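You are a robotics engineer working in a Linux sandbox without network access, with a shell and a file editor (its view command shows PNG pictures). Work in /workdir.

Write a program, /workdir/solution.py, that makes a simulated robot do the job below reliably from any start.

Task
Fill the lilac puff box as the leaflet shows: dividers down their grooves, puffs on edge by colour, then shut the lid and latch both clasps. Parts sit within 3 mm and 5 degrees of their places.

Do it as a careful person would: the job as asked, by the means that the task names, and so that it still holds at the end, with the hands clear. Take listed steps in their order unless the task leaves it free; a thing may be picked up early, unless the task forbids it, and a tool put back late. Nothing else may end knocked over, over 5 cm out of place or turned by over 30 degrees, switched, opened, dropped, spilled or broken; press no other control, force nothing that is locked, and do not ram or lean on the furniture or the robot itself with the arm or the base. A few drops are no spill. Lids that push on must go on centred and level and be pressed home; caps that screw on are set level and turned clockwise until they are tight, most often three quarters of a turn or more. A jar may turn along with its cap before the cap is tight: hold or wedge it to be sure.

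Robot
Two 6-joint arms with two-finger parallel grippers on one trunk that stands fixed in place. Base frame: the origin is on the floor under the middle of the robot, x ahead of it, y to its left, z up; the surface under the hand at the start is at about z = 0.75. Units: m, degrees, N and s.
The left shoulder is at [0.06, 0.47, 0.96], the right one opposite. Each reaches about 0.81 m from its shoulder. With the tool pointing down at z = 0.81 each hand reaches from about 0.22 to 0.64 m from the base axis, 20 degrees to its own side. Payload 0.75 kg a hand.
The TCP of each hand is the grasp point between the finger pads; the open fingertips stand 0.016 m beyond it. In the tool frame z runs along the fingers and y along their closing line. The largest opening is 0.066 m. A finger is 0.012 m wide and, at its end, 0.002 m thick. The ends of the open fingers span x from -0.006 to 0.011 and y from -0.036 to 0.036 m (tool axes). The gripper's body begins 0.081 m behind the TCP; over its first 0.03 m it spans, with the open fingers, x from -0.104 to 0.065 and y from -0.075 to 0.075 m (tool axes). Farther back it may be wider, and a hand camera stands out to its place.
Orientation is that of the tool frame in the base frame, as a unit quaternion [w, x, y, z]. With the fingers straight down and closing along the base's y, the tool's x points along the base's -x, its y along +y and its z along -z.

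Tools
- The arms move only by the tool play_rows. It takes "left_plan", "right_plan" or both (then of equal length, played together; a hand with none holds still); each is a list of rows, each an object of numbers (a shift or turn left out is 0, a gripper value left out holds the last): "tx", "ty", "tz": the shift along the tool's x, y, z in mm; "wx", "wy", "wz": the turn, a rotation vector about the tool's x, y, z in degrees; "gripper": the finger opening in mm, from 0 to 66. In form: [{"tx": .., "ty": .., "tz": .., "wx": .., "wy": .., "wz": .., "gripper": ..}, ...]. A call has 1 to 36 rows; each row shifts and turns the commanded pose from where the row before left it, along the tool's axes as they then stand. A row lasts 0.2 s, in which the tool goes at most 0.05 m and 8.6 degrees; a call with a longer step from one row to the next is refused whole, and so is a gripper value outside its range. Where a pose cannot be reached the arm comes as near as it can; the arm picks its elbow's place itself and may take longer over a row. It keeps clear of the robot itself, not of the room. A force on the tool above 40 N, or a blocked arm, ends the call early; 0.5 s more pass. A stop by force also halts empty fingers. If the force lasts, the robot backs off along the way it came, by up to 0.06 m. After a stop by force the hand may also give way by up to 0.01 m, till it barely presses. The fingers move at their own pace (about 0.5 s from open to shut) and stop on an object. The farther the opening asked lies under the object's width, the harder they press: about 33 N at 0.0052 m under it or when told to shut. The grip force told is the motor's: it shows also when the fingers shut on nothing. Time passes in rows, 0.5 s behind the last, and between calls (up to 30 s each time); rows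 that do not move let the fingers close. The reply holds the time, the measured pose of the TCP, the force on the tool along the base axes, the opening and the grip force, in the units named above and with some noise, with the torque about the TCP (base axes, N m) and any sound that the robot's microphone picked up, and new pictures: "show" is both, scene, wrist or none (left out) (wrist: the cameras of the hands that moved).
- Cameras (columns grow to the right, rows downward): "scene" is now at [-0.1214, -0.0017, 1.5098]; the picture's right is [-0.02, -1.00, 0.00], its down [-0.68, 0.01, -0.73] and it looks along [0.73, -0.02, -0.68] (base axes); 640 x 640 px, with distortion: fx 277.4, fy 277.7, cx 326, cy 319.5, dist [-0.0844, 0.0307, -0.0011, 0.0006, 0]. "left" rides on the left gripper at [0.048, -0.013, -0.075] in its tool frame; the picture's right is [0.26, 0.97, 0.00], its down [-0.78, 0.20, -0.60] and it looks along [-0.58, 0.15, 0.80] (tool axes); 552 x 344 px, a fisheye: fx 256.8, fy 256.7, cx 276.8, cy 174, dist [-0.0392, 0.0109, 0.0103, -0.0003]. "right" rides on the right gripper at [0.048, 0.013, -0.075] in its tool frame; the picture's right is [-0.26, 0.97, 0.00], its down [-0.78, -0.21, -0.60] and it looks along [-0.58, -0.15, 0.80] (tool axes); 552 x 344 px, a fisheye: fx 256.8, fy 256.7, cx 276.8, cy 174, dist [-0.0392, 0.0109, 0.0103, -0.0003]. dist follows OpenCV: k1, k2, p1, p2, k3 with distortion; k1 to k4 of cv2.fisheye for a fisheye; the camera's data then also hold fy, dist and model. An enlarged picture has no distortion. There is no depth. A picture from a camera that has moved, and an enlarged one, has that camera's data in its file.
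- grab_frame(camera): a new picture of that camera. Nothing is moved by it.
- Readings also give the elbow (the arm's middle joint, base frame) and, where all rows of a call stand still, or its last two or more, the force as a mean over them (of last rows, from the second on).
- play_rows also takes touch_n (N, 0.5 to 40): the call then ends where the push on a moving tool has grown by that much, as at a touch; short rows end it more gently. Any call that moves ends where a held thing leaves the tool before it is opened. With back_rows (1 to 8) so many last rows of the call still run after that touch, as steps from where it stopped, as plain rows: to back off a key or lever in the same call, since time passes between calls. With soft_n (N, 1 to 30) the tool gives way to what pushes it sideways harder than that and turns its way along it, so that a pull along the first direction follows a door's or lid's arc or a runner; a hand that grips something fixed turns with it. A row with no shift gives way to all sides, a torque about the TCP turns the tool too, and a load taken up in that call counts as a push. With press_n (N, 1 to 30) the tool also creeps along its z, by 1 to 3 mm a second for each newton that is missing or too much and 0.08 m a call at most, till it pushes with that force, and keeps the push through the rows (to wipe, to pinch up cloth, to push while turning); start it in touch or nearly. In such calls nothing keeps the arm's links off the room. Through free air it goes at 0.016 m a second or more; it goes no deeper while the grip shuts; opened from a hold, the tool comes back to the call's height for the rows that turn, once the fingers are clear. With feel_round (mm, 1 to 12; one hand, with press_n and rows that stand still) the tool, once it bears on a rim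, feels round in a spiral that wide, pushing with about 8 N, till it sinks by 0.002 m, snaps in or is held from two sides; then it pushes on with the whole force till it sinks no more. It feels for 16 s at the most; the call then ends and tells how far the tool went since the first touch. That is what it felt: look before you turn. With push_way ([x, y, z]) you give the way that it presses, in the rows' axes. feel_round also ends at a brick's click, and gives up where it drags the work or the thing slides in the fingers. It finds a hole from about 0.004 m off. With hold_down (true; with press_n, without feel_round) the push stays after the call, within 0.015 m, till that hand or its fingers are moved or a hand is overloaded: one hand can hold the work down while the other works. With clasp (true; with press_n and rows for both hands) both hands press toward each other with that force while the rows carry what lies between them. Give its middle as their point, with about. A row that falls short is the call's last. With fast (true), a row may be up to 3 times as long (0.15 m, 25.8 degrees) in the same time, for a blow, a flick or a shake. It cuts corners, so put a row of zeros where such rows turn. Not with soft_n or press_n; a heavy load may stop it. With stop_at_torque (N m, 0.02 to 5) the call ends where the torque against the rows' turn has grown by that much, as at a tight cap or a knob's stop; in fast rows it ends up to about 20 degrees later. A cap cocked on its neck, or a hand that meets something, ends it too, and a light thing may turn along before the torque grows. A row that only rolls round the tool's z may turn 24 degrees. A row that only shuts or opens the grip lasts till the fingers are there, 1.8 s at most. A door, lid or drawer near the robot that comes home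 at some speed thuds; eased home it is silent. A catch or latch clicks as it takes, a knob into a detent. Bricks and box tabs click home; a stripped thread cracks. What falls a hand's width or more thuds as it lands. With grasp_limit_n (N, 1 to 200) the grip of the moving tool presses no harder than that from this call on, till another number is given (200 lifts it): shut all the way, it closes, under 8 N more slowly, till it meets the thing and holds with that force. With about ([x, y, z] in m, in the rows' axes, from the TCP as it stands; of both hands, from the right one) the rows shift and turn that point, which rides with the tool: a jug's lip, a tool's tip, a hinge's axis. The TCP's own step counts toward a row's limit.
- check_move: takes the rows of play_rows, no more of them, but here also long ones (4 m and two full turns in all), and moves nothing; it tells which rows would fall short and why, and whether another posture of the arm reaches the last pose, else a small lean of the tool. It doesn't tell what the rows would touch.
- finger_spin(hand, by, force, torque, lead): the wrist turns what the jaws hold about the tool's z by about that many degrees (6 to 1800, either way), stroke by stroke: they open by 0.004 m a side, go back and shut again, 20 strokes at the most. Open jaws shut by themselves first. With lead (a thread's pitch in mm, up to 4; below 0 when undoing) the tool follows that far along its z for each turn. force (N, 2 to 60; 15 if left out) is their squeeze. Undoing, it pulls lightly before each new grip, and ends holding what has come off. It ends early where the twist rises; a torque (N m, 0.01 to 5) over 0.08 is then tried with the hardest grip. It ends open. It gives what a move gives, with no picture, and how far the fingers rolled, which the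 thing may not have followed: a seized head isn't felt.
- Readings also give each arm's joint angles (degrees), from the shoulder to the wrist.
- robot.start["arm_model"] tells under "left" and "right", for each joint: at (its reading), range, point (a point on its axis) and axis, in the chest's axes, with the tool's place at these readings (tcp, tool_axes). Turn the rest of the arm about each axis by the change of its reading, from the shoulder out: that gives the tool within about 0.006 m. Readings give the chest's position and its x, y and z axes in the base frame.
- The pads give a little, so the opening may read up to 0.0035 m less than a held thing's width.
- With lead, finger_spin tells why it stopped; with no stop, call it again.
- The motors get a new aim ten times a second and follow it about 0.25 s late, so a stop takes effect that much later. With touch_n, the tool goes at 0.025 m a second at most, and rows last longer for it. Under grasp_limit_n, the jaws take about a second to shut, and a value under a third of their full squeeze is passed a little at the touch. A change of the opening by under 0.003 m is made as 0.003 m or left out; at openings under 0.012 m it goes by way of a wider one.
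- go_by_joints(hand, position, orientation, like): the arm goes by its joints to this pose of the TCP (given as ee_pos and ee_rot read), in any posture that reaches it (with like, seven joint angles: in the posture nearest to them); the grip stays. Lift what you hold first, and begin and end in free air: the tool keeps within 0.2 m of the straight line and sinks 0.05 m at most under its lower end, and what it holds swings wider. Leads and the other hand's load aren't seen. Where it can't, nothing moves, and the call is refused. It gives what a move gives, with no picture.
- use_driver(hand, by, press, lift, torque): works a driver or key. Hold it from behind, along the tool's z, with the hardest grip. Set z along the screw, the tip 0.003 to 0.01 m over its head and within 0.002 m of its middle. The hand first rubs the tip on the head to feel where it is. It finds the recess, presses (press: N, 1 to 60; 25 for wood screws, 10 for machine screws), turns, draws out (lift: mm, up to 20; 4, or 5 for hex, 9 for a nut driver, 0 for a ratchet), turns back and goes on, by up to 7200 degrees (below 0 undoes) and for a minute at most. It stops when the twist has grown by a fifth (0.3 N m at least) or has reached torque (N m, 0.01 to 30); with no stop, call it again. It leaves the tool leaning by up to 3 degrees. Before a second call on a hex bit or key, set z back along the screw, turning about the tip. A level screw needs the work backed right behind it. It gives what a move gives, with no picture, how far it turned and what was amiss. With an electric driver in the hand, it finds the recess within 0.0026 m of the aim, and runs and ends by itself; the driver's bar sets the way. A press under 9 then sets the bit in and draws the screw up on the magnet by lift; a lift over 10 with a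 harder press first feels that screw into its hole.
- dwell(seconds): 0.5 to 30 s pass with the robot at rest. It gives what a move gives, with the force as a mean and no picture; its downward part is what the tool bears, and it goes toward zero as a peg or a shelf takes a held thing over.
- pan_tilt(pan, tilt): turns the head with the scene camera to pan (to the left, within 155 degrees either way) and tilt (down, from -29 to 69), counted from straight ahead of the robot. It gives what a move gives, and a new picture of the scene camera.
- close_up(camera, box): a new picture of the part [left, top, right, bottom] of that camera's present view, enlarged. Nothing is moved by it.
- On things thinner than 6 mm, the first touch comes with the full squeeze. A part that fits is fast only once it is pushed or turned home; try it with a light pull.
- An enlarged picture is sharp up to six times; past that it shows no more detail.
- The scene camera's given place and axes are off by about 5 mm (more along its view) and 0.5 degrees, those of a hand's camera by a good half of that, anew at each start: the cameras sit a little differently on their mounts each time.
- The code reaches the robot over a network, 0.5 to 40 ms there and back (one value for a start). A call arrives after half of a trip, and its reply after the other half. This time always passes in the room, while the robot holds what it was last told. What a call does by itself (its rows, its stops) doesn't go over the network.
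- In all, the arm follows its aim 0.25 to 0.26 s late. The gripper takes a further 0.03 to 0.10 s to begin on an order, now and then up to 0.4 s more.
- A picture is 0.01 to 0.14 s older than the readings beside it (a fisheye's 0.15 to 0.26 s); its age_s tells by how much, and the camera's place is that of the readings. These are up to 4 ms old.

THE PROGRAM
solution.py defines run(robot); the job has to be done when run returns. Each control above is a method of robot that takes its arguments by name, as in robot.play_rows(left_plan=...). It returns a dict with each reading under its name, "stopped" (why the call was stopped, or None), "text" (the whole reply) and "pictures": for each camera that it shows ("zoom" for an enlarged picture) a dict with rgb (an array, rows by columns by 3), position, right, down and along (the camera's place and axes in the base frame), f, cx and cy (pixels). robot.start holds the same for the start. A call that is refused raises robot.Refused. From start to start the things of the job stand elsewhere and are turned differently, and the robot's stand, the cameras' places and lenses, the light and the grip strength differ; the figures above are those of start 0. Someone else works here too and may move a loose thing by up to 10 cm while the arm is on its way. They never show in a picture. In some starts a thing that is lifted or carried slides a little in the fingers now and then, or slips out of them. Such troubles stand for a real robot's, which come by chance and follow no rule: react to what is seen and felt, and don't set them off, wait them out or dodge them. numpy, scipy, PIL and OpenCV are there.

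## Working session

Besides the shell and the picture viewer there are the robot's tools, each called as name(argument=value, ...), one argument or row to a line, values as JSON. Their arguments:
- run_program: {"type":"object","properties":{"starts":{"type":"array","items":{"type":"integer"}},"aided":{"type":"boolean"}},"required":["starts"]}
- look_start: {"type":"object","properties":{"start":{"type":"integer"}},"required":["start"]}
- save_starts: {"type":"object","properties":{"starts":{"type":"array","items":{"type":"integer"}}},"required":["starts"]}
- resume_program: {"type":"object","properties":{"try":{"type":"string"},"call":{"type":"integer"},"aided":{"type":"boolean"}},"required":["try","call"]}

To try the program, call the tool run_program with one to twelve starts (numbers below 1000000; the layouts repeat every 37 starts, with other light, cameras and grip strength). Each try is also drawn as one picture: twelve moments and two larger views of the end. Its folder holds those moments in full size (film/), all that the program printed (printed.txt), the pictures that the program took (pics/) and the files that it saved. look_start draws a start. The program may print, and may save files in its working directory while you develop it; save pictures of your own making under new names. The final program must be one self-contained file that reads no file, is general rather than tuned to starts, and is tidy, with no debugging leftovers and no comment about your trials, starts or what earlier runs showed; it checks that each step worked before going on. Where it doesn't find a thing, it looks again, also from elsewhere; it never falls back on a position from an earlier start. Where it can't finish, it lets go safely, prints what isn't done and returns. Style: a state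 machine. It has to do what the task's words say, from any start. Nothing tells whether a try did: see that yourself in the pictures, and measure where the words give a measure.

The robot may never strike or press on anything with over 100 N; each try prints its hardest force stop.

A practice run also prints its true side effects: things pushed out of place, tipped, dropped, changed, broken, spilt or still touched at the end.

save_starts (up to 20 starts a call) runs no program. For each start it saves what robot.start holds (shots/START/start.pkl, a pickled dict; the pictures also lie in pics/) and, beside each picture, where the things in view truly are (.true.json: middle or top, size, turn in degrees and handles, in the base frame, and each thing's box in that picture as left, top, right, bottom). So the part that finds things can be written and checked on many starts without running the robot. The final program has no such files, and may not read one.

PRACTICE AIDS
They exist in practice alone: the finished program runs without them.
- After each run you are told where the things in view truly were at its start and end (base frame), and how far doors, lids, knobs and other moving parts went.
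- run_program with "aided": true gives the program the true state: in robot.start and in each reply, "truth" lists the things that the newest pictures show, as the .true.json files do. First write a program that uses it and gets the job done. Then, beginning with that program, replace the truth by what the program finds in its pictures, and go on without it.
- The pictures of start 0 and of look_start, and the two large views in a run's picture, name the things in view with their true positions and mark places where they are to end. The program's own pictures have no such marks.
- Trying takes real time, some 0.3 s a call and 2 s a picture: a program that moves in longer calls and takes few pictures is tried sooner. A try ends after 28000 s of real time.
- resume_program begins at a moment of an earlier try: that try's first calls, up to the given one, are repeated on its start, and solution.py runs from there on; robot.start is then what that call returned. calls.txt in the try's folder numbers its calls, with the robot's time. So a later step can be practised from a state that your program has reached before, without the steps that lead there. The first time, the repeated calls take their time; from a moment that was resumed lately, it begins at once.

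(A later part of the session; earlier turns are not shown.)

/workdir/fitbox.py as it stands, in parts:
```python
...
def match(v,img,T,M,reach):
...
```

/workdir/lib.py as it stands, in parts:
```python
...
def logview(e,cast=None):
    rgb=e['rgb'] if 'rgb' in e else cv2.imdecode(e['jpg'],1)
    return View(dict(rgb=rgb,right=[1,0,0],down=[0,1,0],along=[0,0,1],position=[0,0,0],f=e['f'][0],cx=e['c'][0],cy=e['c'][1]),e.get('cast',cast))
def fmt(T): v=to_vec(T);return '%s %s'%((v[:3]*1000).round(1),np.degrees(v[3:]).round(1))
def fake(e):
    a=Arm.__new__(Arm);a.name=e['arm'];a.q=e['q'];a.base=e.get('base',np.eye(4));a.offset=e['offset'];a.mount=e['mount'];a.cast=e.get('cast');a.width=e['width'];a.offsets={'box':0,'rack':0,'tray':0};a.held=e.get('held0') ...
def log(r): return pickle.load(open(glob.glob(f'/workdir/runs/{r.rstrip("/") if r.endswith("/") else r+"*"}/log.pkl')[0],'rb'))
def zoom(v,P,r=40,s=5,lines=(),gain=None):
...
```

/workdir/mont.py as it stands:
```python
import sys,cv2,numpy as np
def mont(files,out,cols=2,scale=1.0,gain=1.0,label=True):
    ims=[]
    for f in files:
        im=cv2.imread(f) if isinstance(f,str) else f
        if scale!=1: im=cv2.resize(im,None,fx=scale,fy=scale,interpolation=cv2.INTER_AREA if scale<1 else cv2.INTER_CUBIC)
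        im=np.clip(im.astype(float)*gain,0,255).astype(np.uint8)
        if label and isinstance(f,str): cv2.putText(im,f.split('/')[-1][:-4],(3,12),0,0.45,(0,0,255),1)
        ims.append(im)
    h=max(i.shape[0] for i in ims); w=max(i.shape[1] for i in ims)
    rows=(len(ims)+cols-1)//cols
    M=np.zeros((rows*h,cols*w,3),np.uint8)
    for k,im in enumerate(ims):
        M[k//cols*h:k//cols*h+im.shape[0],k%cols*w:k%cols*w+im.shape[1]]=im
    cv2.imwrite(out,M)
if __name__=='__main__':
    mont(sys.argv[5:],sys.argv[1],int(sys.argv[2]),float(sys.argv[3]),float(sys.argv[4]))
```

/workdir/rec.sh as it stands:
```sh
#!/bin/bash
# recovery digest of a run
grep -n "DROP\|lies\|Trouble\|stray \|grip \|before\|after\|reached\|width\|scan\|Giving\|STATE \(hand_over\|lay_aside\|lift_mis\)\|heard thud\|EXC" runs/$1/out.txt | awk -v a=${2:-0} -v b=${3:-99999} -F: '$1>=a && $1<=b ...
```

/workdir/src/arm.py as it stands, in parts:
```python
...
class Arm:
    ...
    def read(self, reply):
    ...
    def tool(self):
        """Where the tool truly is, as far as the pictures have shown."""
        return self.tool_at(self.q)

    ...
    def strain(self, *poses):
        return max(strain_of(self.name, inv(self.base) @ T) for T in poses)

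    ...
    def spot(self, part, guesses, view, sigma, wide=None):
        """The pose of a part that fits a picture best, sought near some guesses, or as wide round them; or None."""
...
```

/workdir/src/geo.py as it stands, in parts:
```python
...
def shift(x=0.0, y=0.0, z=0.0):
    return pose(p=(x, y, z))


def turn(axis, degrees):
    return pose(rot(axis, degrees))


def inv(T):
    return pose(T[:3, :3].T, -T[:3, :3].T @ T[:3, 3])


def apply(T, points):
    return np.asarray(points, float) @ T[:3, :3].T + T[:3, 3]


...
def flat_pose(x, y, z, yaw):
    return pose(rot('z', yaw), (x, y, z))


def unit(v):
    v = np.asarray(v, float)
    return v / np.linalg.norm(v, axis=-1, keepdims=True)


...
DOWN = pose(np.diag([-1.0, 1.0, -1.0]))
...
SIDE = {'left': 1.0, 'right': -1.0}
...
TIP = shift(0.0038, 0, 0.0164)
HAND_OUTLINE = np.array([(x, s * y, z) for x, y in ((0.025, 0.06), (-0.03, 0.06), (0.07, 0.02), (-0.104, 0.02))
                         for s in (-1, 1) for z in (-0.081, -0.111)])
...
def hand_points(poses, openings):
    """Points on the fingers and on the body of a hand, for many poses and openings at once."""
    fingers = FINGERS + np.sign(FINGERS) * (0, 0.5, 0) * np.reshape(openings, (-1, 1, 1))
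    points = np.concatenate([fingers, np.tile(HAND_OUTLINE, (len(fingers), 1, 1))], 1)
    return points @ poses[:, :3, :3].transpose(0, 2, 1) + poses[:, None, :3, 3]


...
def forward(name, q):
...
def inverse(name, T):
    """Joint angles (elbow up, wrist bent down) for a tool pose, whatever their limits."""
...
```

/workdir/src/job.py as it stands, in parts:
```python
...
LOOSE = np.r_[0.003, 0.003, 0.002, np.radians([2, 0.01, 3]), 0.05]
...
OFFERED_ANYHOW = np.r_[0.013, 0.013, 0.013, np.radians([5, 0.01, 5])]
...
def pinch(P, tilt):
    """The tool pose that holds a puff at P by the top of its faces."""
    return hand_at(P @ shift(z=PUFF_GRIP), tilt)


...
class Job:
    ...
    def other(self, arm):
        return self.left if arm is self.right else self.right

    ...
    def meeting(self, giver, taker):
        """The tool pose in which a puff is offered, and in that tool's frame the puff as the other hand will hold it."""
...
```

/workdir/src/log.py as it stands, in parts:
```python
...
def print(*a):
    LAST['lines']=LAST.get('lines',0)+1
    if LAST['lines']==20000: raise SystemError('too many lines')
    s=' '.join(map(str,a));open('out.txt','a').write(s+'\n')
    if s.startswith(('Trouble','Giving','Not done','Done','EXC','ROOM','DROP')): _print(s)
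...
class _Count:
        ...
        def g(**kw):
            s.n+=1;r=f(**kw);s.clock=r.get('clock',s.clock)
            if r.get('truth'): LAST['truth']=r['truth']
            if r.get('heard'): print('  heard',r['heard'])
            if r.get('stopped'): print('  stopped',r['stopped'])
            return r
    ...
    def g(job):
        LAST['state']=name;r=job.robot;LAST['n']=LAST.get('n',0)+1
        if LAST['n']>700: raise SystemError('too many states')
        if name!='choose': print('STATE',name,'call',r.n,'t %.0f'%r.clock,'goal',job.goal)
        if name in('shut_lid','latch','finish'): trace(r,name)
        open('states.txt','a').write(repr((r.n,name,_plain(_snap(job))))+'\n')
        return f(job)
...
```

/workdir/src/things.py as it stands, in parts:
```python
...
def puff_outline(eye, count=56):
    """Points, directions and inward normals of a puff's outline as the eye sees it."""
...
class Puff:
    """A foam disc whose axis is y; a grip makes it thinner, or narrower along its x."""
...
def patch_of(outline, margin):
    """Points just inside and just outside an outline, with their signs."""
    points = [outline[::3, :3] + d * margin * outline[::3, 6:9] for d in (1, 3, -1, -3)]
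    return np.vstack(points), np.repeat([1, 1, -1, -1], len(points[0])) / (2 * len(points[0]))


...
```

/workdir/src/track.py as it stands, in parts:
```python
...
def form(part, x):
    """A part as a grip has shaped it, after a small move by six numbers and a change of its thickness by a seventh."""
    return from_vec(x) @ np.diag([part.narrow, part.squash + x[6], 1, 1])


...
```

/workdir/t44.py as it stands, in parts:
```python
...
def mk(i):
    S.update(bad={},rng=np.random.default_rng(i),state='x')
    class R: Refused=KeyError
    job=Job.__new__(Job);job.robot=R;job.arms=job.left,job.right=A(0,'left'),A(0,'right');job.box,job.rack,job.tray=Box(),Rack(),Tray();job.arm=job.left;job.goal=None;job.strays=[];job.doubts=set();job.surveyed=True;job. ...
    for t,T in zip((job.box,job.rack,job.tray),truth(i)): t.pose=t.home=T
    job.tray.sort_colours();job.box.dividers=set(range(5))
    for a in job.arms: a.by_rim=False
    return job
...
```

```bash
cd /workdir && sed -n 139,178p runs/038_start3/out.txt | cut -c1-150;  ./rec.sh 038_start26 | sed -n 1,75p
```

```text
STATE pick_stray call 211 t 321 goal 1
    grip 6.2 63.8 [-21.9  21.5  27.3] [  7.5   3.9 -87.6] entry [  0.     0.59 -13.8 ]
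  51 l box ok  s 0.66 n 74 moved [ 1.   2.1 -0.1] tip [-21.5  13.9  70.2] [  7.9   3.7 -87.6]
  51    spot brown puff s 0.85 n 60 [ 1.4  1.4 -1.1] [-0.5 -0.  -0.2]
    stray [-15.5  19.8  28.7] [28.1 10.3  5.8] [-0.05  0.88  0.48]
    reached [-0.2  0.3 -1. ] [0.  0.  0.1]
    width 0.0481
Trouble: the brown puff has left the fingers
STATE regroup call 221 t 348 goal 1
STATE find_stray call 223 t 350 goal 1
  52 l box NO  s 0.31 n 66 moved [-3.4 -0.9  0.1] tip [ 30.5  32.3 216.3] [  0.3 -11.2  11. ]
  52    spot brown puff s 0.96 n 76 [ 4.7 -0.5 -7.1] [ 21.1  -1.6 168.7]
    stray [-43.9  27.   31. ] [ -22.2   -0.4 -177.7] [ 0.02 -1.    0.  ]
  53 l box NO  s 0.18 n 22 moved [-3.8 -1.9  0.2] tip [-13.3   4.8 135.8] [  2.    4.9 -48.9]
  53    spot brown puff s 0.94 n 73 [ 4.4 -0.6 -1.6] [ -3.5   0.5 170.1]
    stray [-45.3  28.1  31. ] [   3.7   -0.2 -178.8] [ 0.02 -1.    0.  ]
    before brown puff [((-47, 27, 31), 180, 90), ((116, -383, 35), -4, 90)]
STATE pick_stray call 230 t 360 goal 1
    grip 3.5 21.6 [-57.   28.2  45.4] [  0.2 -39.1   1.1] entry [0. 0. 0.]
  54 l box NO  s 0.10 n 15 moved [-3.1 -2.5 -0.1] tip [-74.9  27.9  70.6] [  0.1 -38.9   0.8]
  54    spot brown puff s 0.45 n 34 False
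    stray False False
    reached [-0.7 -5.2 -3.9] [ 0.8 -0.3  0.8]
    width 0.0097
    after brown puff [((-79, 29, 73), 185, 86), ((116, -383, 35), -4, 90)]
STATE seat_puff call 239 t 381 goal 1
  55 l box NO  s 0.13 n 16 moved [-3.1  0.8  0.4] tip [  0.4 104.8 126.4] [ 0.3 -3.8  0.6]
  56 l box ok {'wide': True} s 0.88 n 156 moved [-52.2  -1.3   5.4] tip [ 47.4  -7.5 220.1] [-0.2 -9.4 -6. ]
  57 l box ok  s 0.73 n 88 moved [ 1.1  1.6 -0.1] tip [  1.2  99.9 127. ] [ 0.2 -4.   0. ]
  57    held ok s 0.96 n 73 by [-2.   1.7 -1. ] [ 3.8  0.  -0.2] at [ -0.5 101.7 104.5] [ 4.  -0.1 -0.2]
    ribbon None
STATE drop_puff call 248 t 393 goal 1
  58 l box ok  s 0.68 n 54 moved [ 0.2  1.  -0.1] tip [  0.3 101.4  83.6] [-3.8 -4.   0.5]
  58    held ok s 0.92 n 70 by [-0.2  0.   0.5] [0.1 0.  0.1] at [ -1.6 101.6  61.4] [-0.  -0.1  0.2]
  59 l box ok  s 0.75 n 30 moved [-0.2 -1.1  0.3] tip [ 0.  99.8 56.9] [-4.2 -3.4  0.4]
  59    held ok s 0.91 n 69 by [ 0.3  0.1 -0.6] [ 0.1 -0.   0.1] at [-1.9 99.9 34.1] [-0.3  0.4  0.1]
AT left 1 [-0.9 -0.6  3.1] [-0.3  0.4  0.1]
  60 l box ok  s 0.67 n 60 moved [ 0.8 -2.8 -0. ] tip [  0.5 101.2  90. ] [-4.6 -3.9  0.5]
  60    spot brown puff s 0.96 n 74 [ 3.  -0.5 -0.4] [ 0.1 -0.   0.4]
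SEEN left 1 [ 2.7 -0.5  0. ] [ 0.1 -0.   0.4]
131:DROP brown puff in seat_puff right at [  1.7 115.6  90.7] [-0.1 -0.3 -0.4]
132:    lies brown puff [((3, 112, 30), -3, 90), ((28, -380, 35), 5, 90)]
133:Trouble: the brown puff has left the fingers
135:STATE find_stray call 217 t 334 goal 0
138:    stray [ -1.2 114.8  31. ] [-0.1  0.  -0.9] [ 0.02  1.   -0.  ]
141:    stray [ -1.7 114.6  31. ] [ 26.8   0.1 177.1] [-0.02 -1.    0.  ]
146:STATE lift_misplaced call 228 t 354 goal 0
167:DROP brown puff in seat_puff right at [  93.2 -163.9  114.1] [-0.7  3.5  4.5]
168:    lies brown puff [((4, 114, 30), -1, 90), ((218, -213, 8), -30, 0)]
169:Trouble: the brown puff has left the fingers
171:STATE find_stray call 272 t 415 goal 1
174:    stray [ 211.  -201.4   22. ] [11.2 56.3 90.4] [-0.74  0.06  0.67]
177:    stray [ 219.5 -205.2   11.8] [ 77.7 -11.8 -13. ] [0.04 0.2  0.98]
178:    before brown puff [((4, 115, 30), -1, 90), ((219, -211, 8), -30, 0)]
179:STATE pick_stray call 279 t 426 goal 1
180:    grip 4.4 63.4 [ 220.4 -204.8    8.1] [ -2.1 -14.8  41.7] entry [ 0.   -0.01 -2.27]
183:    stray [ 218.4 -207.2    8.3] [ 90.2 -12.1 -12.6] [ 0.   -0.02  1.  ]
184:    grip 4.5 65.7 [ 218.9 -205.9    4.4] [  5.4 -15.4  32.4] entry [-0.   -0.05 -1.18]
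187:    stray [ 218.6 -207.1    8.5] [ 89.9 -11.3 -13.5] [ 0.02 -0.01  1.  ]
188:    reached [-0.   0.1  0.8] [-0.  -0.1  0. ]
189:    width 0.044
191:    after brown puff [((4, 115, 30), -1, 90), ((206, -219, 129), -31, 1)]
192:STATE hand_over call 297 t 460 goal 1
197:STATE hand_over call 310 t 481 goal 1
201:  heard thud
202:  stopped stopped in row 6 (left hand): the force on the tool passed its limit at 43 N (the readings are from after the stop) (hand on the other a
203:Trouble: the left arm was stopped: stopped in row 6 (left hand): the force on the tool passed its limit at 43 N (the readings are from after the s
206:  stopped stopped in row 4 (left hand): the force on the tool passed its limit at 44 N (the readings are from after the stop) (hand on the other a
207:Trouble: the left arm was stopped: stopped in row 4 (left hand): the force on the tool passed its limit at 44 N (the readings are from after the s
209:Trouble: the brown puff has left the fingers
211:  stopped stopped in row 11 (left hand): the force on the tool passed its limit at 40 N (the readings are from after the stop) (hand on the other 
212:Trouble: the left arm was stopped: stopped in row 11 (left hand): the force on the tool passed its limit at 40 N (the readings are from after the 
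214:  stopped stopped in row 10 (left hand): the force on the tool passed its limit at 40 N (the readings are from after the stop) (hand on the other 
215:Trouble: the left arm was stopped: stopped in row 10 (left hand): the force on the tool passed its limit at 40 N (the readings are from after the 
217:  stopped stopped in row 9 (left hand): the force on the tool passed its limit at 40 N (the readings are from after the stop) (hand on the other a
218:Trouble: the left arm was stopped: stopped in row 9 (left hand): the force on the tool passed its limit at 40 N (the readings are from after the s
220:  stopped stopped in row 9 (left hand): the force on the tool passed its limit at 42 N (the readings are from after the stop) (hand on the other a
221:Trouble: the left arm was stopped: stopped in row 9 (left hand): the force on the tool passed its limit at 42 N (the readings are from after the s
223:  stopped stopped in row 9 (left hand): the force on the tool passed its limit at 45 N (the readings are from after the stop) (hand on the other a
224:Trouble: the left arm was stopped: stopped in row 9 (left hand): the force on the tool passed its limit at 45 N (the readings are from after the s
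226:  stopped stopped in row 9 (left hand): the force on the tool passed its limit at 46 N (the readings are from after the stop) (hand on the other a
227:Trouble: the left arm was stopped: stopped in row 9 (left hand): the force on the tool passed its limit at 46 N (the readings are from after the s
233:STATE find_stray call 363 t 579 goal 1
236:    stray [-153.8   37.    25.2] [  37.4   -9.4 -103.9] [ 0.84 -0.35  0.42]
239:    stray [-153.7   47.6   31.9] [  35.5   -8.7 -106.3] [ 0.84 -0.37  0.39]
240:    before brown puff [((8, 116, 30), -1, 90), ((-148, 42, 26), 31, 64)]
241:STATE pick_stray call 371 t 599 goal 1
242:    grip 5.2 59.8 [-154.7   48.4   27.9] [  9.1  24.2 -20.7] entry [ 0.   -0.03 -7.01]
245:    stray [-150.3   49.    25.4] [  36.2   -9.3 -106.9] [ 0.83 -0.39  0.4 ]
246:    grip 5.1 64.5 [-152.2   50.1   21.9] [  9.7  23.3 -21.3] entry [ 0.    0.   -7.07]
249:    stray [-150.3   48.9   25.4] [  36.1   -9.2 -106.8] [ 0.83 -0.38  0.4 ]
250:    reached [ 0.   0.8 -0.3] [ 0.2  0.1 -0.1]
251:    width 0.0437
253:    after brown puff [((8, 116, 30), -1, 90), ((-126, 30, 127), 30, 64)]
254:STATE hand_over call 388 t 629 goal 1
259:STATE hand_over call 401 t 651 goal 1
268:DROP brown puff in seat_puff right at [ -1.  100.3  89.2] [-0.2  0.2  0.1]
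269:    lies brown puff [((6, 114, 30), -1, 90), ((0, 98, 31), -181, 90)]
270:Trouble: the brown puff has left the fingers
272:STATE find_stray call 423 t 688 goal 1
275:    stray [ -4.9 101.2  31. ] [ 0.4 -0.   0.8] [-0.01  1.    0.01]
278:    stray [ -5.2 100.8  31. ] [ -48.7   -0.2 -172.4] [ 0.01 -1.   -0.  ]
285:STATE lift_misplaced call 434 t 708 goal 1
324:STATE lift_misplaced call 497 t 792 goal 2
411:DROP yellow puff in seat_puff right at [   5.2 -121.9  111.5] [-1.5  2.4  3. ]
412:    lies yellow puff [((-60, -224, 35), 3, 79), ((27, -326, 35), 5, 90)]
413:Trouble: the yellow puff has left the fingers
415:STATE find_stray call 623 t 948 goal 6
418:    stray [ -51.6 -221.5   41.5] [ -11.8  -18.  -172.9] [ 0.11 -0.97  0.2 ]
421:    stray [ -64.  -225.3   34.9] [165.    5.6 -30.8] [ 0.1  -0.98  0.19]
422:    before yellow puff [((-58, -225, 35), 3, 79), ((29, -326, 35), 5, 90)]
423:STATE pick_stray call 630 t 956 goal 6
424:    grip 0.2 27.3 [ -63.6 -223.7   51.9] [-11.3   1.3   5.8] entry [0. 0. 0.]
427:    stray [ -63.6 -223.4   35.4] [165.6   5.6 -31. ] [ 0.1  -0.98  0.18]
428:    reached [0.6 0.3 0.2] [-0.1  0.2  0.1]
```

```bash
cd /workdir && cat > t50.py <<'E'
from lib import *
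from collections import Counter
import sys
def state(run,call,name=None):
    for l in open(f'runs/{run}/states.txt'):
        if l.startswith('(%d,'%call) and (name is None or name in l[:40]): return eval(l,{'nan':np.nan})
if __name__=='__main__':
  for call in (297,310,388,401):
    n,name,d=state('038_start26',call,'hand_over')
    for a in('left','right'):
        q=np.array(d['armstate'][a]['q'][1]);T=forward(a,q);print(call,a,np.degrees(q).round(),T[:3,3].round(2),'z',T[:3,2].round(2),bool(d['armstate'][a]['part']))
  q=np.array(state('038_start26',310,'hand_over')[2]['armstate']['left']['q'][1])
  offer=pinch(flat_pose(0.3,-0.06,0.98,-35)@turn('y',-78),0);q1=inverse('left',offer);print(np.degrees(q1).round())
  for t in np.linspace(0,1,6): T=forward('left',q+(q1-q)*t);print(T[:3,3].round(2),T[:3,2].round(2),apply(T,HAND_OUTLINE)[:,1].min().round(2))
E
python t50.py
```

```text
297 left [-15. -19. 121.  -2.  77. -19.] [0.3 0.4 1. ] z [ 0.01 -0.03 -1.  ] False
297 right [ 26.  50.  45.   7.  69. -26.] [ 0.61 -0.18  0.89] z [ 0.2   0.22 -0.95] True
310 left [-43.  40.  70. -79.  71.  -2.] [ 0.35 -0.05  1.  ] z [-0.46 -0.85 -0.28] True
310 right [ 17. -20. 123.  -1.  77.  15.] [ 0.3 -0.4  1. ] z [ 0.02 -0.01 -1.  ] False
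388 left [-14. -20. 122.  -2.  77. -18.] [0.3 0.4 1. ] z [ 0.01 -0.03 -1.  ] False
388 right [60. 30. 84. 24. 73. 54.] [ 0.22 -0.03  0.88] z [-0.38  0.12 -0.92] True
401 left [-29.  22. 105. -88.  74.  17.] [0.35 0.08 1.  ] z [-0.29 -0.94 -0.19] True
401 right [ 16. -19. 122.  -1.  76.  14.] [ 0.3 -0.4  1. ] z [ 0.02 -0.01 -1.  ] False
[ -82.   22.  106.  109.   49. -130.]
[ 0.35 -0.05  1.  ] [-0.46 -0.85 -0.28] -0.03
[ 0.29 -0.01  0.89] [-0.42 -0.45 -0.79] -0.03
[0.3  0.05 0.85] [-0.05 -0.04 -1.  ] -0.01
[0.33 0.07 0.87] [ 0.47  0.1  -0.88] -0.0
[0.34 0.03 0.93] [ 0.83 -0.12 -0.55] -0.02
[ 0.27 -0.04  0.99] [ 0.8  -0.56 -0.21] -0.05
```

```bash
cd /workdir && sed -n 192,212p runs/038_start26/out.txt | cut -c1-170; sed -n 310,326p runs/038_start26/calls.txt | cut -c1-200; ls runs/038_start26/film | head -20
```

```text
STATE hand_over call 297 t 460 goal 1
  65    held ok s 0.77 n 50 by [-0.  -0.4  0.2] [ 0.1 -0.   0.2] at [ 206.1 -214.8  128.7] [49.8 92.2 92.7]
  66    spot brown puff s 0.60 n 47 [-23.   -0.5 -30.6] [-1.8  0.  -3.5]
  67    spot brown puff s 0.55 n 42 [1.4 0.1 7.8] [ 0.6 -0.   2.4]
  68    held NO 0.33 s 0.65 n 49 by [0. 0. 0.] [0. 0. 0.] at [-45.5 -42.3 234.4] [-60.8  47.8 -34.3]
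STATE hand_over call 310 t 481 goal 1
  69    held ok s 0.68 n 50 by [-18.8  -0.1  18.9] [0.6 0.  1.8] at [-40.5 -18.3 244.7] [-59.4  48.5 -33. ]
  70    spot brown puff s 0.82 n 63 [1.7 4.2 5.4] [ 1.1  0.1 -3.2]
  71    spot brown puff s 0.89 n 68 [-0.2  0.8 -0.4] [-0.3 -0.  -0.5]
  heard thud
  stopped stopped in row 6 (left hand): the force on the tool passed its limit at 43 N (the readings are from after the stop) (hand on the other arm); the commanded pose 
Trouble: the left arm was stopped: stopped in row 6 (left hand): the force on the tool passed its limit at 43 N (the readings are from after the stop) (hand on the other 
STATE regroup call 323 t 514 goal 1
STATE survey call 326 t 518 goal 1
  stopped stopped in row 4 (left hand): the force on the tool passed its limit at 44 N (the readings are from after the stop) (hand on the other arm); the commanded pose 
Trouble: the left arm was stopped: stopped in row 4 (left hand): the force on the tool passed its limit at 44 N (the readings are from after the stop) (hand on the other 
STATE regroup call 328 t 521 goal 1
Trouble: the brown puff has left the fingers
STATE regroup call 330 t 523 goal 1
  stopped stopped in row 11 (left hand): the force on the tool passed its limit at 40 N (the readings are from after the stop) (hand on the other arm); the commanded pose
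Trouble: the left arm was stopped: stopped in row 11 (left hand): the force on the tool passed its limit at 40 N (the readings are from after the stop) (hand on the other
310 481.1 s close_up
311 481.2 s close_up
312 484.4 s play_rows
313 486.5 s play_rows
314 492.7 s play_rows
315 495.6 s play_rows
316 495.6 s close_up
317 497.6 s play_rows
318 497.6 s close_up
319 499.2 s play_rows
320 505.0 s play_rows
321 510.7 s play_rows
322 512.4 s play_rows
323 513.5 s dwell
324 514.5 s dwell
325 515.5 s dwell
326 518.5 s play_rows
00_0s.png
01_46s.png
02_118s.png
03_188s.png
04_348s.png
05_484s.png
06_629s.png
07_761s.png
08_958s.png
09_1136s.png
10_1343s.png
11_1352s.png
```

```bash
cd /workdir && python mont.py v/a.png 3 0.8 1 runs/038_start26/d06{4,5,6,7,8,9}.jpg
```

```text
(no output)
```

View /workdir/v/a.png

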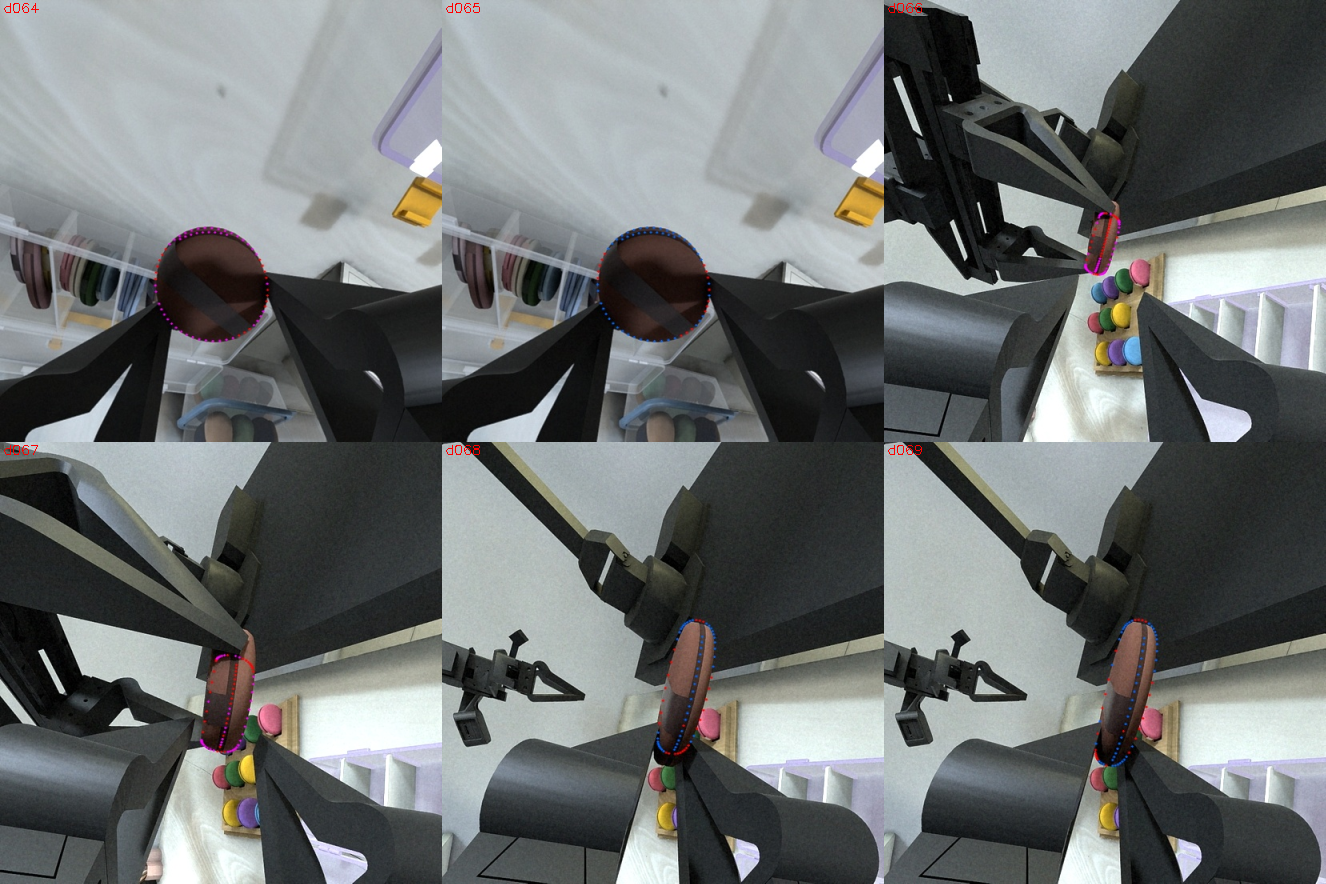

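```bash
cd /workdir && cat > t51.py <<'E'
import glob,re,numpy as np
np.set_printoptions(precision=1,suppress=True)
std=[];
for f in sorted(glob.glob('runs/03[58]_*/out.txt')):
    L=open(f).read().split('\n');rim=False
    for i,l in enumerate(L):
        m=re.match(r'\s+width ([\d.]+)',l)
        if m: rim=float(m[1])>0.03
        if l.startswith('STATE hand_over'):
            blk=[]
            for x in L[i+1:]:
                if x.startswith('STATE'): break
                blk.append(x)
            sp=[x for x in blk if ' spot ' in x]
            if rim: print(f.split('/')[1]);print('\n'.join(x[:110] for x in blk));rim=False
            elif sp and '[' in sp[0]: std.append([float(v) for v in re.findall(r'\[([^\]]*)\]',sp[0])[0].split()])
std=np.array(std);print(len(std),std.mean(0),std.std(0),abs(std).max(0))
E
python t51.py
```

```text
038_start12
  173    held ok s 0.84 n 46 by [-0.  -0.2  0.1] [-0.4 -0.   0.4] at [ -31.1 -250.1  125.9] [ 36.4 103.5 106.8
  174    spot blue puff s 0.74 n 58 [ 8.4 -5.1  4.5] [3.  0.2 2.1]
  175    spot blue puff s 0.52 n 40 [-2.4 -0.2 -4.6] [-0.3 -0.  -1.4]
  176    held ok s 0.63 n 47 by [-3.9  1.3  4.2] [0.3 0.  0.1] at [ -70.4 -133.8  233. ] [-25.2  -0.1 -48.1]
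038_start12
  193    held ok s 0.84 n 61 by [0. 0. 0.] [ 0.  0. -0.] at [  -2.7 -100.   127.8] [-1.2 -4.  -0.2]
  194    spot blue puff s 0.58 n 45 [-0.   8.8  7.5] [-2.2  0.  -0.8]
  195    spot blue puff s 0.58 n 45 [ 5.  -1.6 -4.3] [2.6 0.  2.2]
  196    held ok s 0.72 n 55 by [ 1.8 -0.4 -0.5] [ 0.7 -0.  -1.3] at [ -68.4 -192.8  253.3] [70.6 49.2 33.3]
038_start12
  215    held ok s 0.75 n 41 by [0.  0.2 0. ] [-0.2 -0.   0.3] at [  -1.7 -107.3  127.9] [-141.7   -1.4    1.8
  216    spot blue puff s 0.77 n 59 [-3.5 -7.9 -4.7] [-5.1 -0.   2.5]
  217    spot blue puff s 0.63 n 48 [ 4.2 -0.1  3.5] [ 0.5 -0.  -0.6]
  218    held ok s 0.71 n 53 by [-5.6 -0.   4.4] [-1.   0.  -1.4] at [ -27.1 -140.3  253.2] [59.7 42.3 31.9]
038_start26
  65    held ok s 0.77 n 50 by [-0.  -0.4  0.2] [ 0.1 -0.   0.2] at [ 206.1 -214.8  128.7] [49.8 92.2 92.7]
  66    spot brown puff s 0.60 n 47 [-23.   -0.5 -30.6] [-1.8  0.  -3.5]
  67    spot brown puff s 0.55 n 42 [1.4 0.1 7.8] [ 0.6 -0.   2.4]
  68    held NO 0.33 s 0.65 n 49 by [0. 0. 0.] [0. 0. 0.] at [-45.5 -42.3 234.4] [-60.8  47.8 -34.3]
038_start26
  77    held ok s 0.78 n 57 by [-0.1 -0.5  0.8] [-0.   0.   0.4] at [-127.6   35.9  126.5] [134.2  88.3  25.3]
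  78    spot brown puff s 0.85 n 66 [-12.    1.5 -21.4] [-0.3 -0.   0.7]
  79    spot brown puff s 0.67 n 51 [5.  0.2 7.7] [ 0.2 -0.   0.8]
  80    held ok s 0.71 n 53 by [-5.  -0.3  5.9] [-0.5  0.   0.4] at [  4.3  90.4 245.7] [-70.4  44.6 -24.7]
038_start3
  120    held ok s 0.73 n 40 by [ 0.  -0.1  0. ] [-1.1 -0.   0.1] at [ -0.4  29.  121.6] [  13.7  -35.2 -175.1
  121    spot pink puff s 0.70 n 54 [ 4.6  7.  -1.2] [-6.2 -0.1 -2.4]
  122    spot pink puff s 0.75 n 57 [-1.4  0.4 -2.7] [-0.1  0.  -0.8]
  123    held ok s 0.71 n 53 by [0.7 0.8 1.2] [ 1.6 -0.   0. ] at [ 28.7  13.1 247.6] [75.3 14.7 18.5]
89 [-0.2  6.   0.2] [6.3 5.4 4.1] [16.6 22.1 12.3]
```

```bash
cd /workdir && cat > t52.py <<'E'
from lib import *
import sys
cases=[('038_start12/',173),('038_start12/',193),('038_start12/',215),('038_start26/',65),('038_start26/',77),('038_start3/',120)]
def behind_fingers(points, eye, opening):
    p = points[:, None] + np.linspace(0, 0.04, 21)[:, None] * unit(eye - points)[:, None]
    h, out = TIP[2, 3] - p[..., 2], np.abs(p[..., 1]) - opening / 2
    return np.any((h > -0.002) & (out > -0.0015) & (out < 0.459 * h + 0.004) & (p[..., 0] > -0.003 - 0.354 * h) & (p[..., 0] < 0.011 + 0.189 * h),1)
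class P2(Puff):
    hid=None
    def clear(s,pts,eye):
        if s.hid is None: return np.ones(len(pts),bool)
        return ~behind_fingers(apply(s.hid[0],pts),apply(s.hid[0],eye),s.hid[1])
    def patch(s,eye):
        o=puff_outline(eye,84);return patch_of(o[s.clear(o[:,:3],eye)],0.0015)
    def edges(s,view,T,reach):
        r=Puff.edges(s,view,T,reach);return r[s.clear(r[:,:3],np.linalg.inv(T)[:3,3])]
ims=[]
for run,n in cases:
    L=log(run);g=L[n];last=L[n+4] if n==65 else L[n+3];truth=L[n+3]['tool']@last['held']
    print(run,n,'giver held',fmt(g['held']),'w %.1f'%(1e3*g['width']))
    for k in(1,2):
        e=L[n+k];a=fake(e);name,guess,T0=e['spots'][0];v=logview(e)
        err=lambda T:'None' if T is None else str((1e3*(inv(a.tool)@T-inv(a.tool)@truth)[:3,3]).round(1))
        o='   prior %s old %s'%(err(guess),err(T0))
        for hid in(0,1):
          p=P2(name.split()[0]);p.narrow=(g['width']+0.002)/0.054
          if hid: p.hid=(g['held']@form(p,np.zeros(7)),g['width'])
          T=a.spot(p,[guess if k==1 else last_T[hid]],v,LOOSE,OFFERED_ANYHOW if k==1 else None);o+=' | '+err(T)
          if k==1: last_T=(last_T if hid else [])+[T if T is not None else guess]
        print(o)
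        if T is not None:
            C=inv(a.tool@a.mount)@T@form(p,np.zeros(7));eye=np.linalg.inv(C)[:3,3];ol=puff_outline(eye)[:,:3];c=p.clear(ol,eye)
            ims.append(cv2.resize(zoom(v,C[:3,3],r=50 if k==1 else 75,s=4,lines=[(apply(C,ol[c]),(0,255,0))]+([(apply(C,ol[~c]),(0,0,255))] if (~c).any() else [])),(330,330)))
while len(ims)%4: ims.append(0*ims[0])
cv2.imwrite('v/a.png',np.vstack([np.hstack(ims[i:i+4]) for i in range(0,len(ims),4)]))
E
python t52.py
```

```text
038_start12/ 173 giver held [ 0.4  0.2 16.1] [-72.3 -71.1  68.5] w 43.0
   prior [ 2.6 -4.7  2. ] old [-2.2  0.3 10.3] | [-2.4  0.4 10.9] | [-3.8  2.5 13.1]
   prior [-2.2  0.2 10.3] old [-2.6  0.5  5.1] | [-3.1  0.7  5.9] | [-5.3  3.8  9. ]
038_start12/ 193 giver held [ 6.9  0.2 14.7] [-126.4 -128.     0.5] w 43.0
   prior [-4.4 -5.3 -1.1] old [-0.4  3.5  5.2] | [-2.3  3.2  9.7] | [ 3.   1.2 -5.5]
   prior [-0.3  3.3  5.4] old [ 1.5  1.7 -0.9] | [0.2 2.2 1. ] | [ 2.3  1.9 -3.3]
038_start12/ 215 giver held [ 6.3  0.3 14.6] [31.9 32.3 84.9] w 43.7
   prior [-5.4 -8.5  5.4] old [-5.7 -0.5 11.1] | [-5.8 -0.5 11.6] | [ 0.6  0.  -3.6]
   prior [-5.6 -1.6 11.1] old [-4.2 -1.6  5.8] | [-4.2 -1.6  5.9] | [ 0.7 -0.5 -2.5]
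038_start26/ 65 giver held [ 6.5 -0.1 14. ] [-56.1 -57.5  75.1] w 44.0
   prior [-1.7  0.7 -6.3] old [-13.2   1.   30.2] | [-11.4   1.6  26. ] | [ 0.5 -2.1 -2.5]
   prior [-13.    1.9  30.2] old [-14.3   1.8  22.4] | None | [-0.4 -2.4 -2. ]
038_start26/ 77 giver held [ 3.  -0.4 12.7] [-38.1 -38.1  84. ] w 43.7
   prior [-1.3  3.  -8.3] old [-5.9  1.4 15.7] | [-5.   1.2 13.2] | [-2.5  0.7  6.8]
   prior [-5.9  1.3 15.7] old [-3.6  1.1  6.8] | [-6.7  1.5 12.2] | [-1.5  0.6  2.8]
038_start3/ 120 giver held [-1.8  0.6 18.3] [-116.3 -107.7   30.3] w 45.8
   prior [-3.4 -7.8  4.3] old [ 1.4 -0.8  4.2] | [ 1.7 -0.7  3.2] | [ 1.5 -0.8  3.9]
   prior [ 1.5 -1.2  4.1] old [ 0.8 -0.8  1.1] | [ 0.9 -0.8  0.9] | [ 0.9 -0.7  0.9]
```

View /workdir/v/a.png

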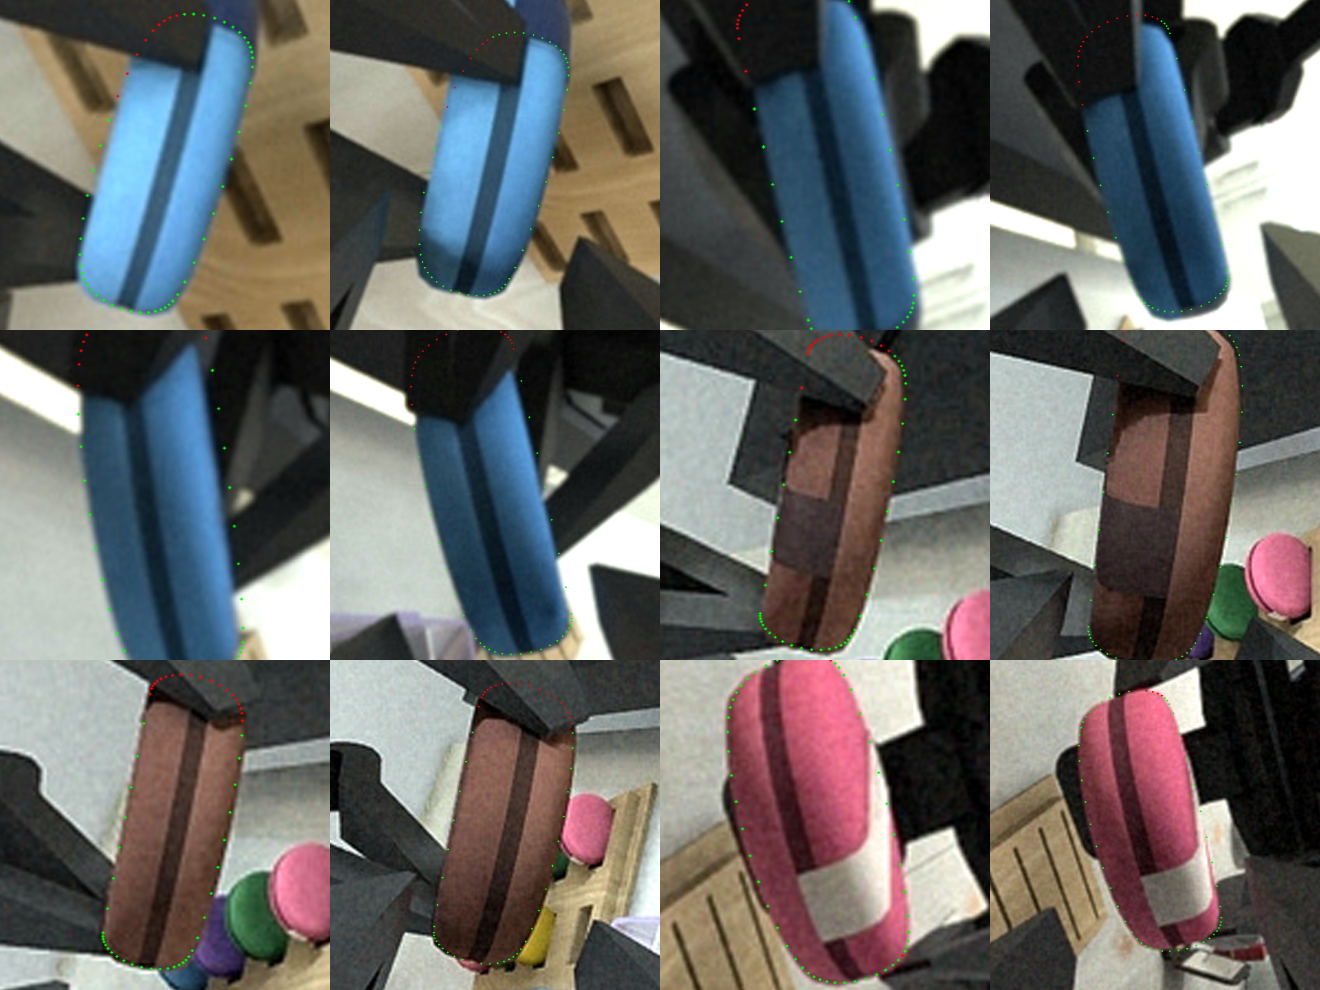

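```bash
cd /workdir && cat > t53.py <<'E'
from t44 import *
from scipy.spatial import cKDTree
def cloud(T,w):
    b=np.array([(x,y,z) for x in np.linspace(-0.104,0.065,9) for y in np.linspace(-0.075,0.075,9) for z in(-0.081,-0.111,-0.15)])
    b=b[(abs(b[:,1])<0.03)|(abs(b[:,0])<0.04)]
    return np.vstack([hand_points(T[None],[w])[0],apply(T,b)])
def dist(Ta,wa,Tb,wb): return 1000*cKDTree(cloud(Ta,wa)).query(cloud(Tb,wb))[0].min()
job=mk(0)
for g in job.arms:
  t=job.other(g);side=SIDE[t.name]
  for off in((0,0),(-0.019,0.019),(0.01,0.01)):
   for tilt in(4,8,30):
    p=Puff('pink');p.tilt=tilt;g.part=p;g.by_rim=False;g.held=inv(pinch(np.eye(4),10))@shift(off[0],0,off[1])
    offer,held=job.meeting(g,t);take=pinch(offer@held,tilt)
    back=offer@shift(z=-0.05);rest=shift(0.3,-0.4*side,1.0)@DOWN
    def prof(poses):
        qs=[inverse(g.name,T) for T in poses];return [round(dist(forward(g.name,a+(b-a)*s),0.03,take,0.009)) for a,b in zip(qs,qs[1:]) for s in np.linspace(0,0.5,6)]
    via=shift(y=-0.12*side)@back
    print(g.name,off,tilt,'at %.0f'%dist(offer,0.03,take,0.009),prof([back,rest]),'via',prof([back,via,rest]),'strain %.0f'%(1000*g.strain(via)),np.degrees(inverse(g.name,via)).round())
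E
python t53.py
```

```text
left (0, 0) 4 at 23 [69, 75, 108, 129, 160, 188] via [69, 75, 82, 89, 96, 105, 157, 184, 196, 213, 233, 247] strain 2 [ -87.   -2.  139.  111.   56. -139.]
left (0, 0) 8 at 23 [71, 76, 109, 130, 160, 188] via [71, 76, 83, 90, 98, 106, 158, 184, 196, 214, 233, 248] strain 2 [ -87.   -2.  139.  111.   56. -139.]
left (0, 0) 30 at 27 [76, 79, 110, 133, 164, 192] via [76, 82, 88, 95, 103, 111, 162, 187, 199, 217, 236, 252] strain 2 [ -87.   -2.  139.  111.   56. -139.]
left (-0.019, 0.019) 4 at 6 [47, 56, 86, 105, 138, 168] via [47, 53, 59, 66, 74, 83, 135, 163, 174, 190, 211, 226] strain 2 [ -87.   -2.  139.  111.   56. -139.]
left (-0.019, 0.019) 8 at 6 [48, 56, 86, 106, 139, 169] via [48, 54, 60, 67, 75, 84, 136, 164, 174, 191, 212, 227] strain 2 [ -87.   -2.  139.  111.   56. -139.]
left (-0.019, 0.019) 30 at 6 [54, 59, 86, 108, 142, 173] via [54, 60, 66, 73, 81, 89, 141, 166, 176, 194, 216, 231] strain 2 [ -87.   -2.  139.  111.   56. -139.]
left (0.01, 0.01) 4 at 26 [64, 73, 102, 130, 158, 184] via [64, 70, 76, 83, 91, 100, 152, 181, 196, 212, 231, 244] strain 2 [ -87.   -2.  139.  111.   56. -139.]
left (0.01, 0.01) 8 at 26 [65, 74, 103, 131, 159, 185] via [65, 71, 77, 84, 92, 101, 153, 182, 197, 213, 232, 245] strain 2 [ -87.   -2.  139.  111.   56. -139.]
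left (0.01, 0.01) 30 at 26 [70, 76, 108, 133, 162, 188] via [70, 76, 82, 89, 97, 105, 157, 185, 199, 215, 235, 248] strain 2 [ -87.   -2.  139.  111.   56. -139.]
right (0, 0) 4 at 23 [69, 75, 108, 129, 160, 188] via [69, 75, 82, 89, 96, 105, 157, 184, 196, 213, 233, 247] strain 2 [  87.   -2.  139. -111.   56.  139.]
right (0, 0) 8 at 23 [71, 76, 109, 130, 160, 188] via [71, 76, 83, 90, 98, 106, 158, 184, 196, 214, 233, 248] strain 2 [  87.   -2.  139. -111.   56.  139.]
right (0, 0) 30 at 27 [76, 79, 110, 133, 164, 192] via [76, 82, 88, 95, 103, 111, 162, 187, 199, 217, 236, 252] strain 2 [  87.   -2.  139. -111.   56.  139.]
right (-0.019, 0.019) 4 at 6 [47, 56, 86, 105, 138, 168] via [47, 53, 59, 66, 74, 83, 135, 163, 174, 190, 211, 226] strain 2 [  87.   -2.  139. -111.   56.  139.]
right (-0.019, 0.019) 8 at 6 [48, 56, 86, 106, 139, 169] via [48, 54, 60, 67, 75, 84, 136, 164, 174, 191, 212, 227] strain 2 [  87.   -2.  139. -111.   56.  139.]
right (-0.019, 0.019) 30 at 6 [54, 59, 86, 108, 142, 173] via [54, 60, 66, 73, 81, 89, 141, 166, 176, 194, 216, 231] strain 2 [  87.   -2.  139. -111.   56.  139.]
right (0.01, 0.01) 4 at 26 [64, 73, 102, 130, 158, 184] via [64, 70, 76, 83, 91, 100, 152, 181, 196, 212, 231, 244] strain 2 [  87.   -2.  139. -111.   56.  139.]
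right (0.01, 0.01) 8 at 26 [65, 74, 103, 131, 159, 185] via [65, 71, 77, 84, 92, 101, 153, 182, 197, 213, 232, 245] strain 2 [  87.   -2.  139. -111.   56.  139.]
right (0.01, 0.01) 30 at 26 [70, 76, 108, 133, 162, 188] via [70, 76, 82, 89, 97, 105, 157, 185, 199, 215, 235, 248] strain 2 [  87.   -2.  139. -111.   56.  139.]
```

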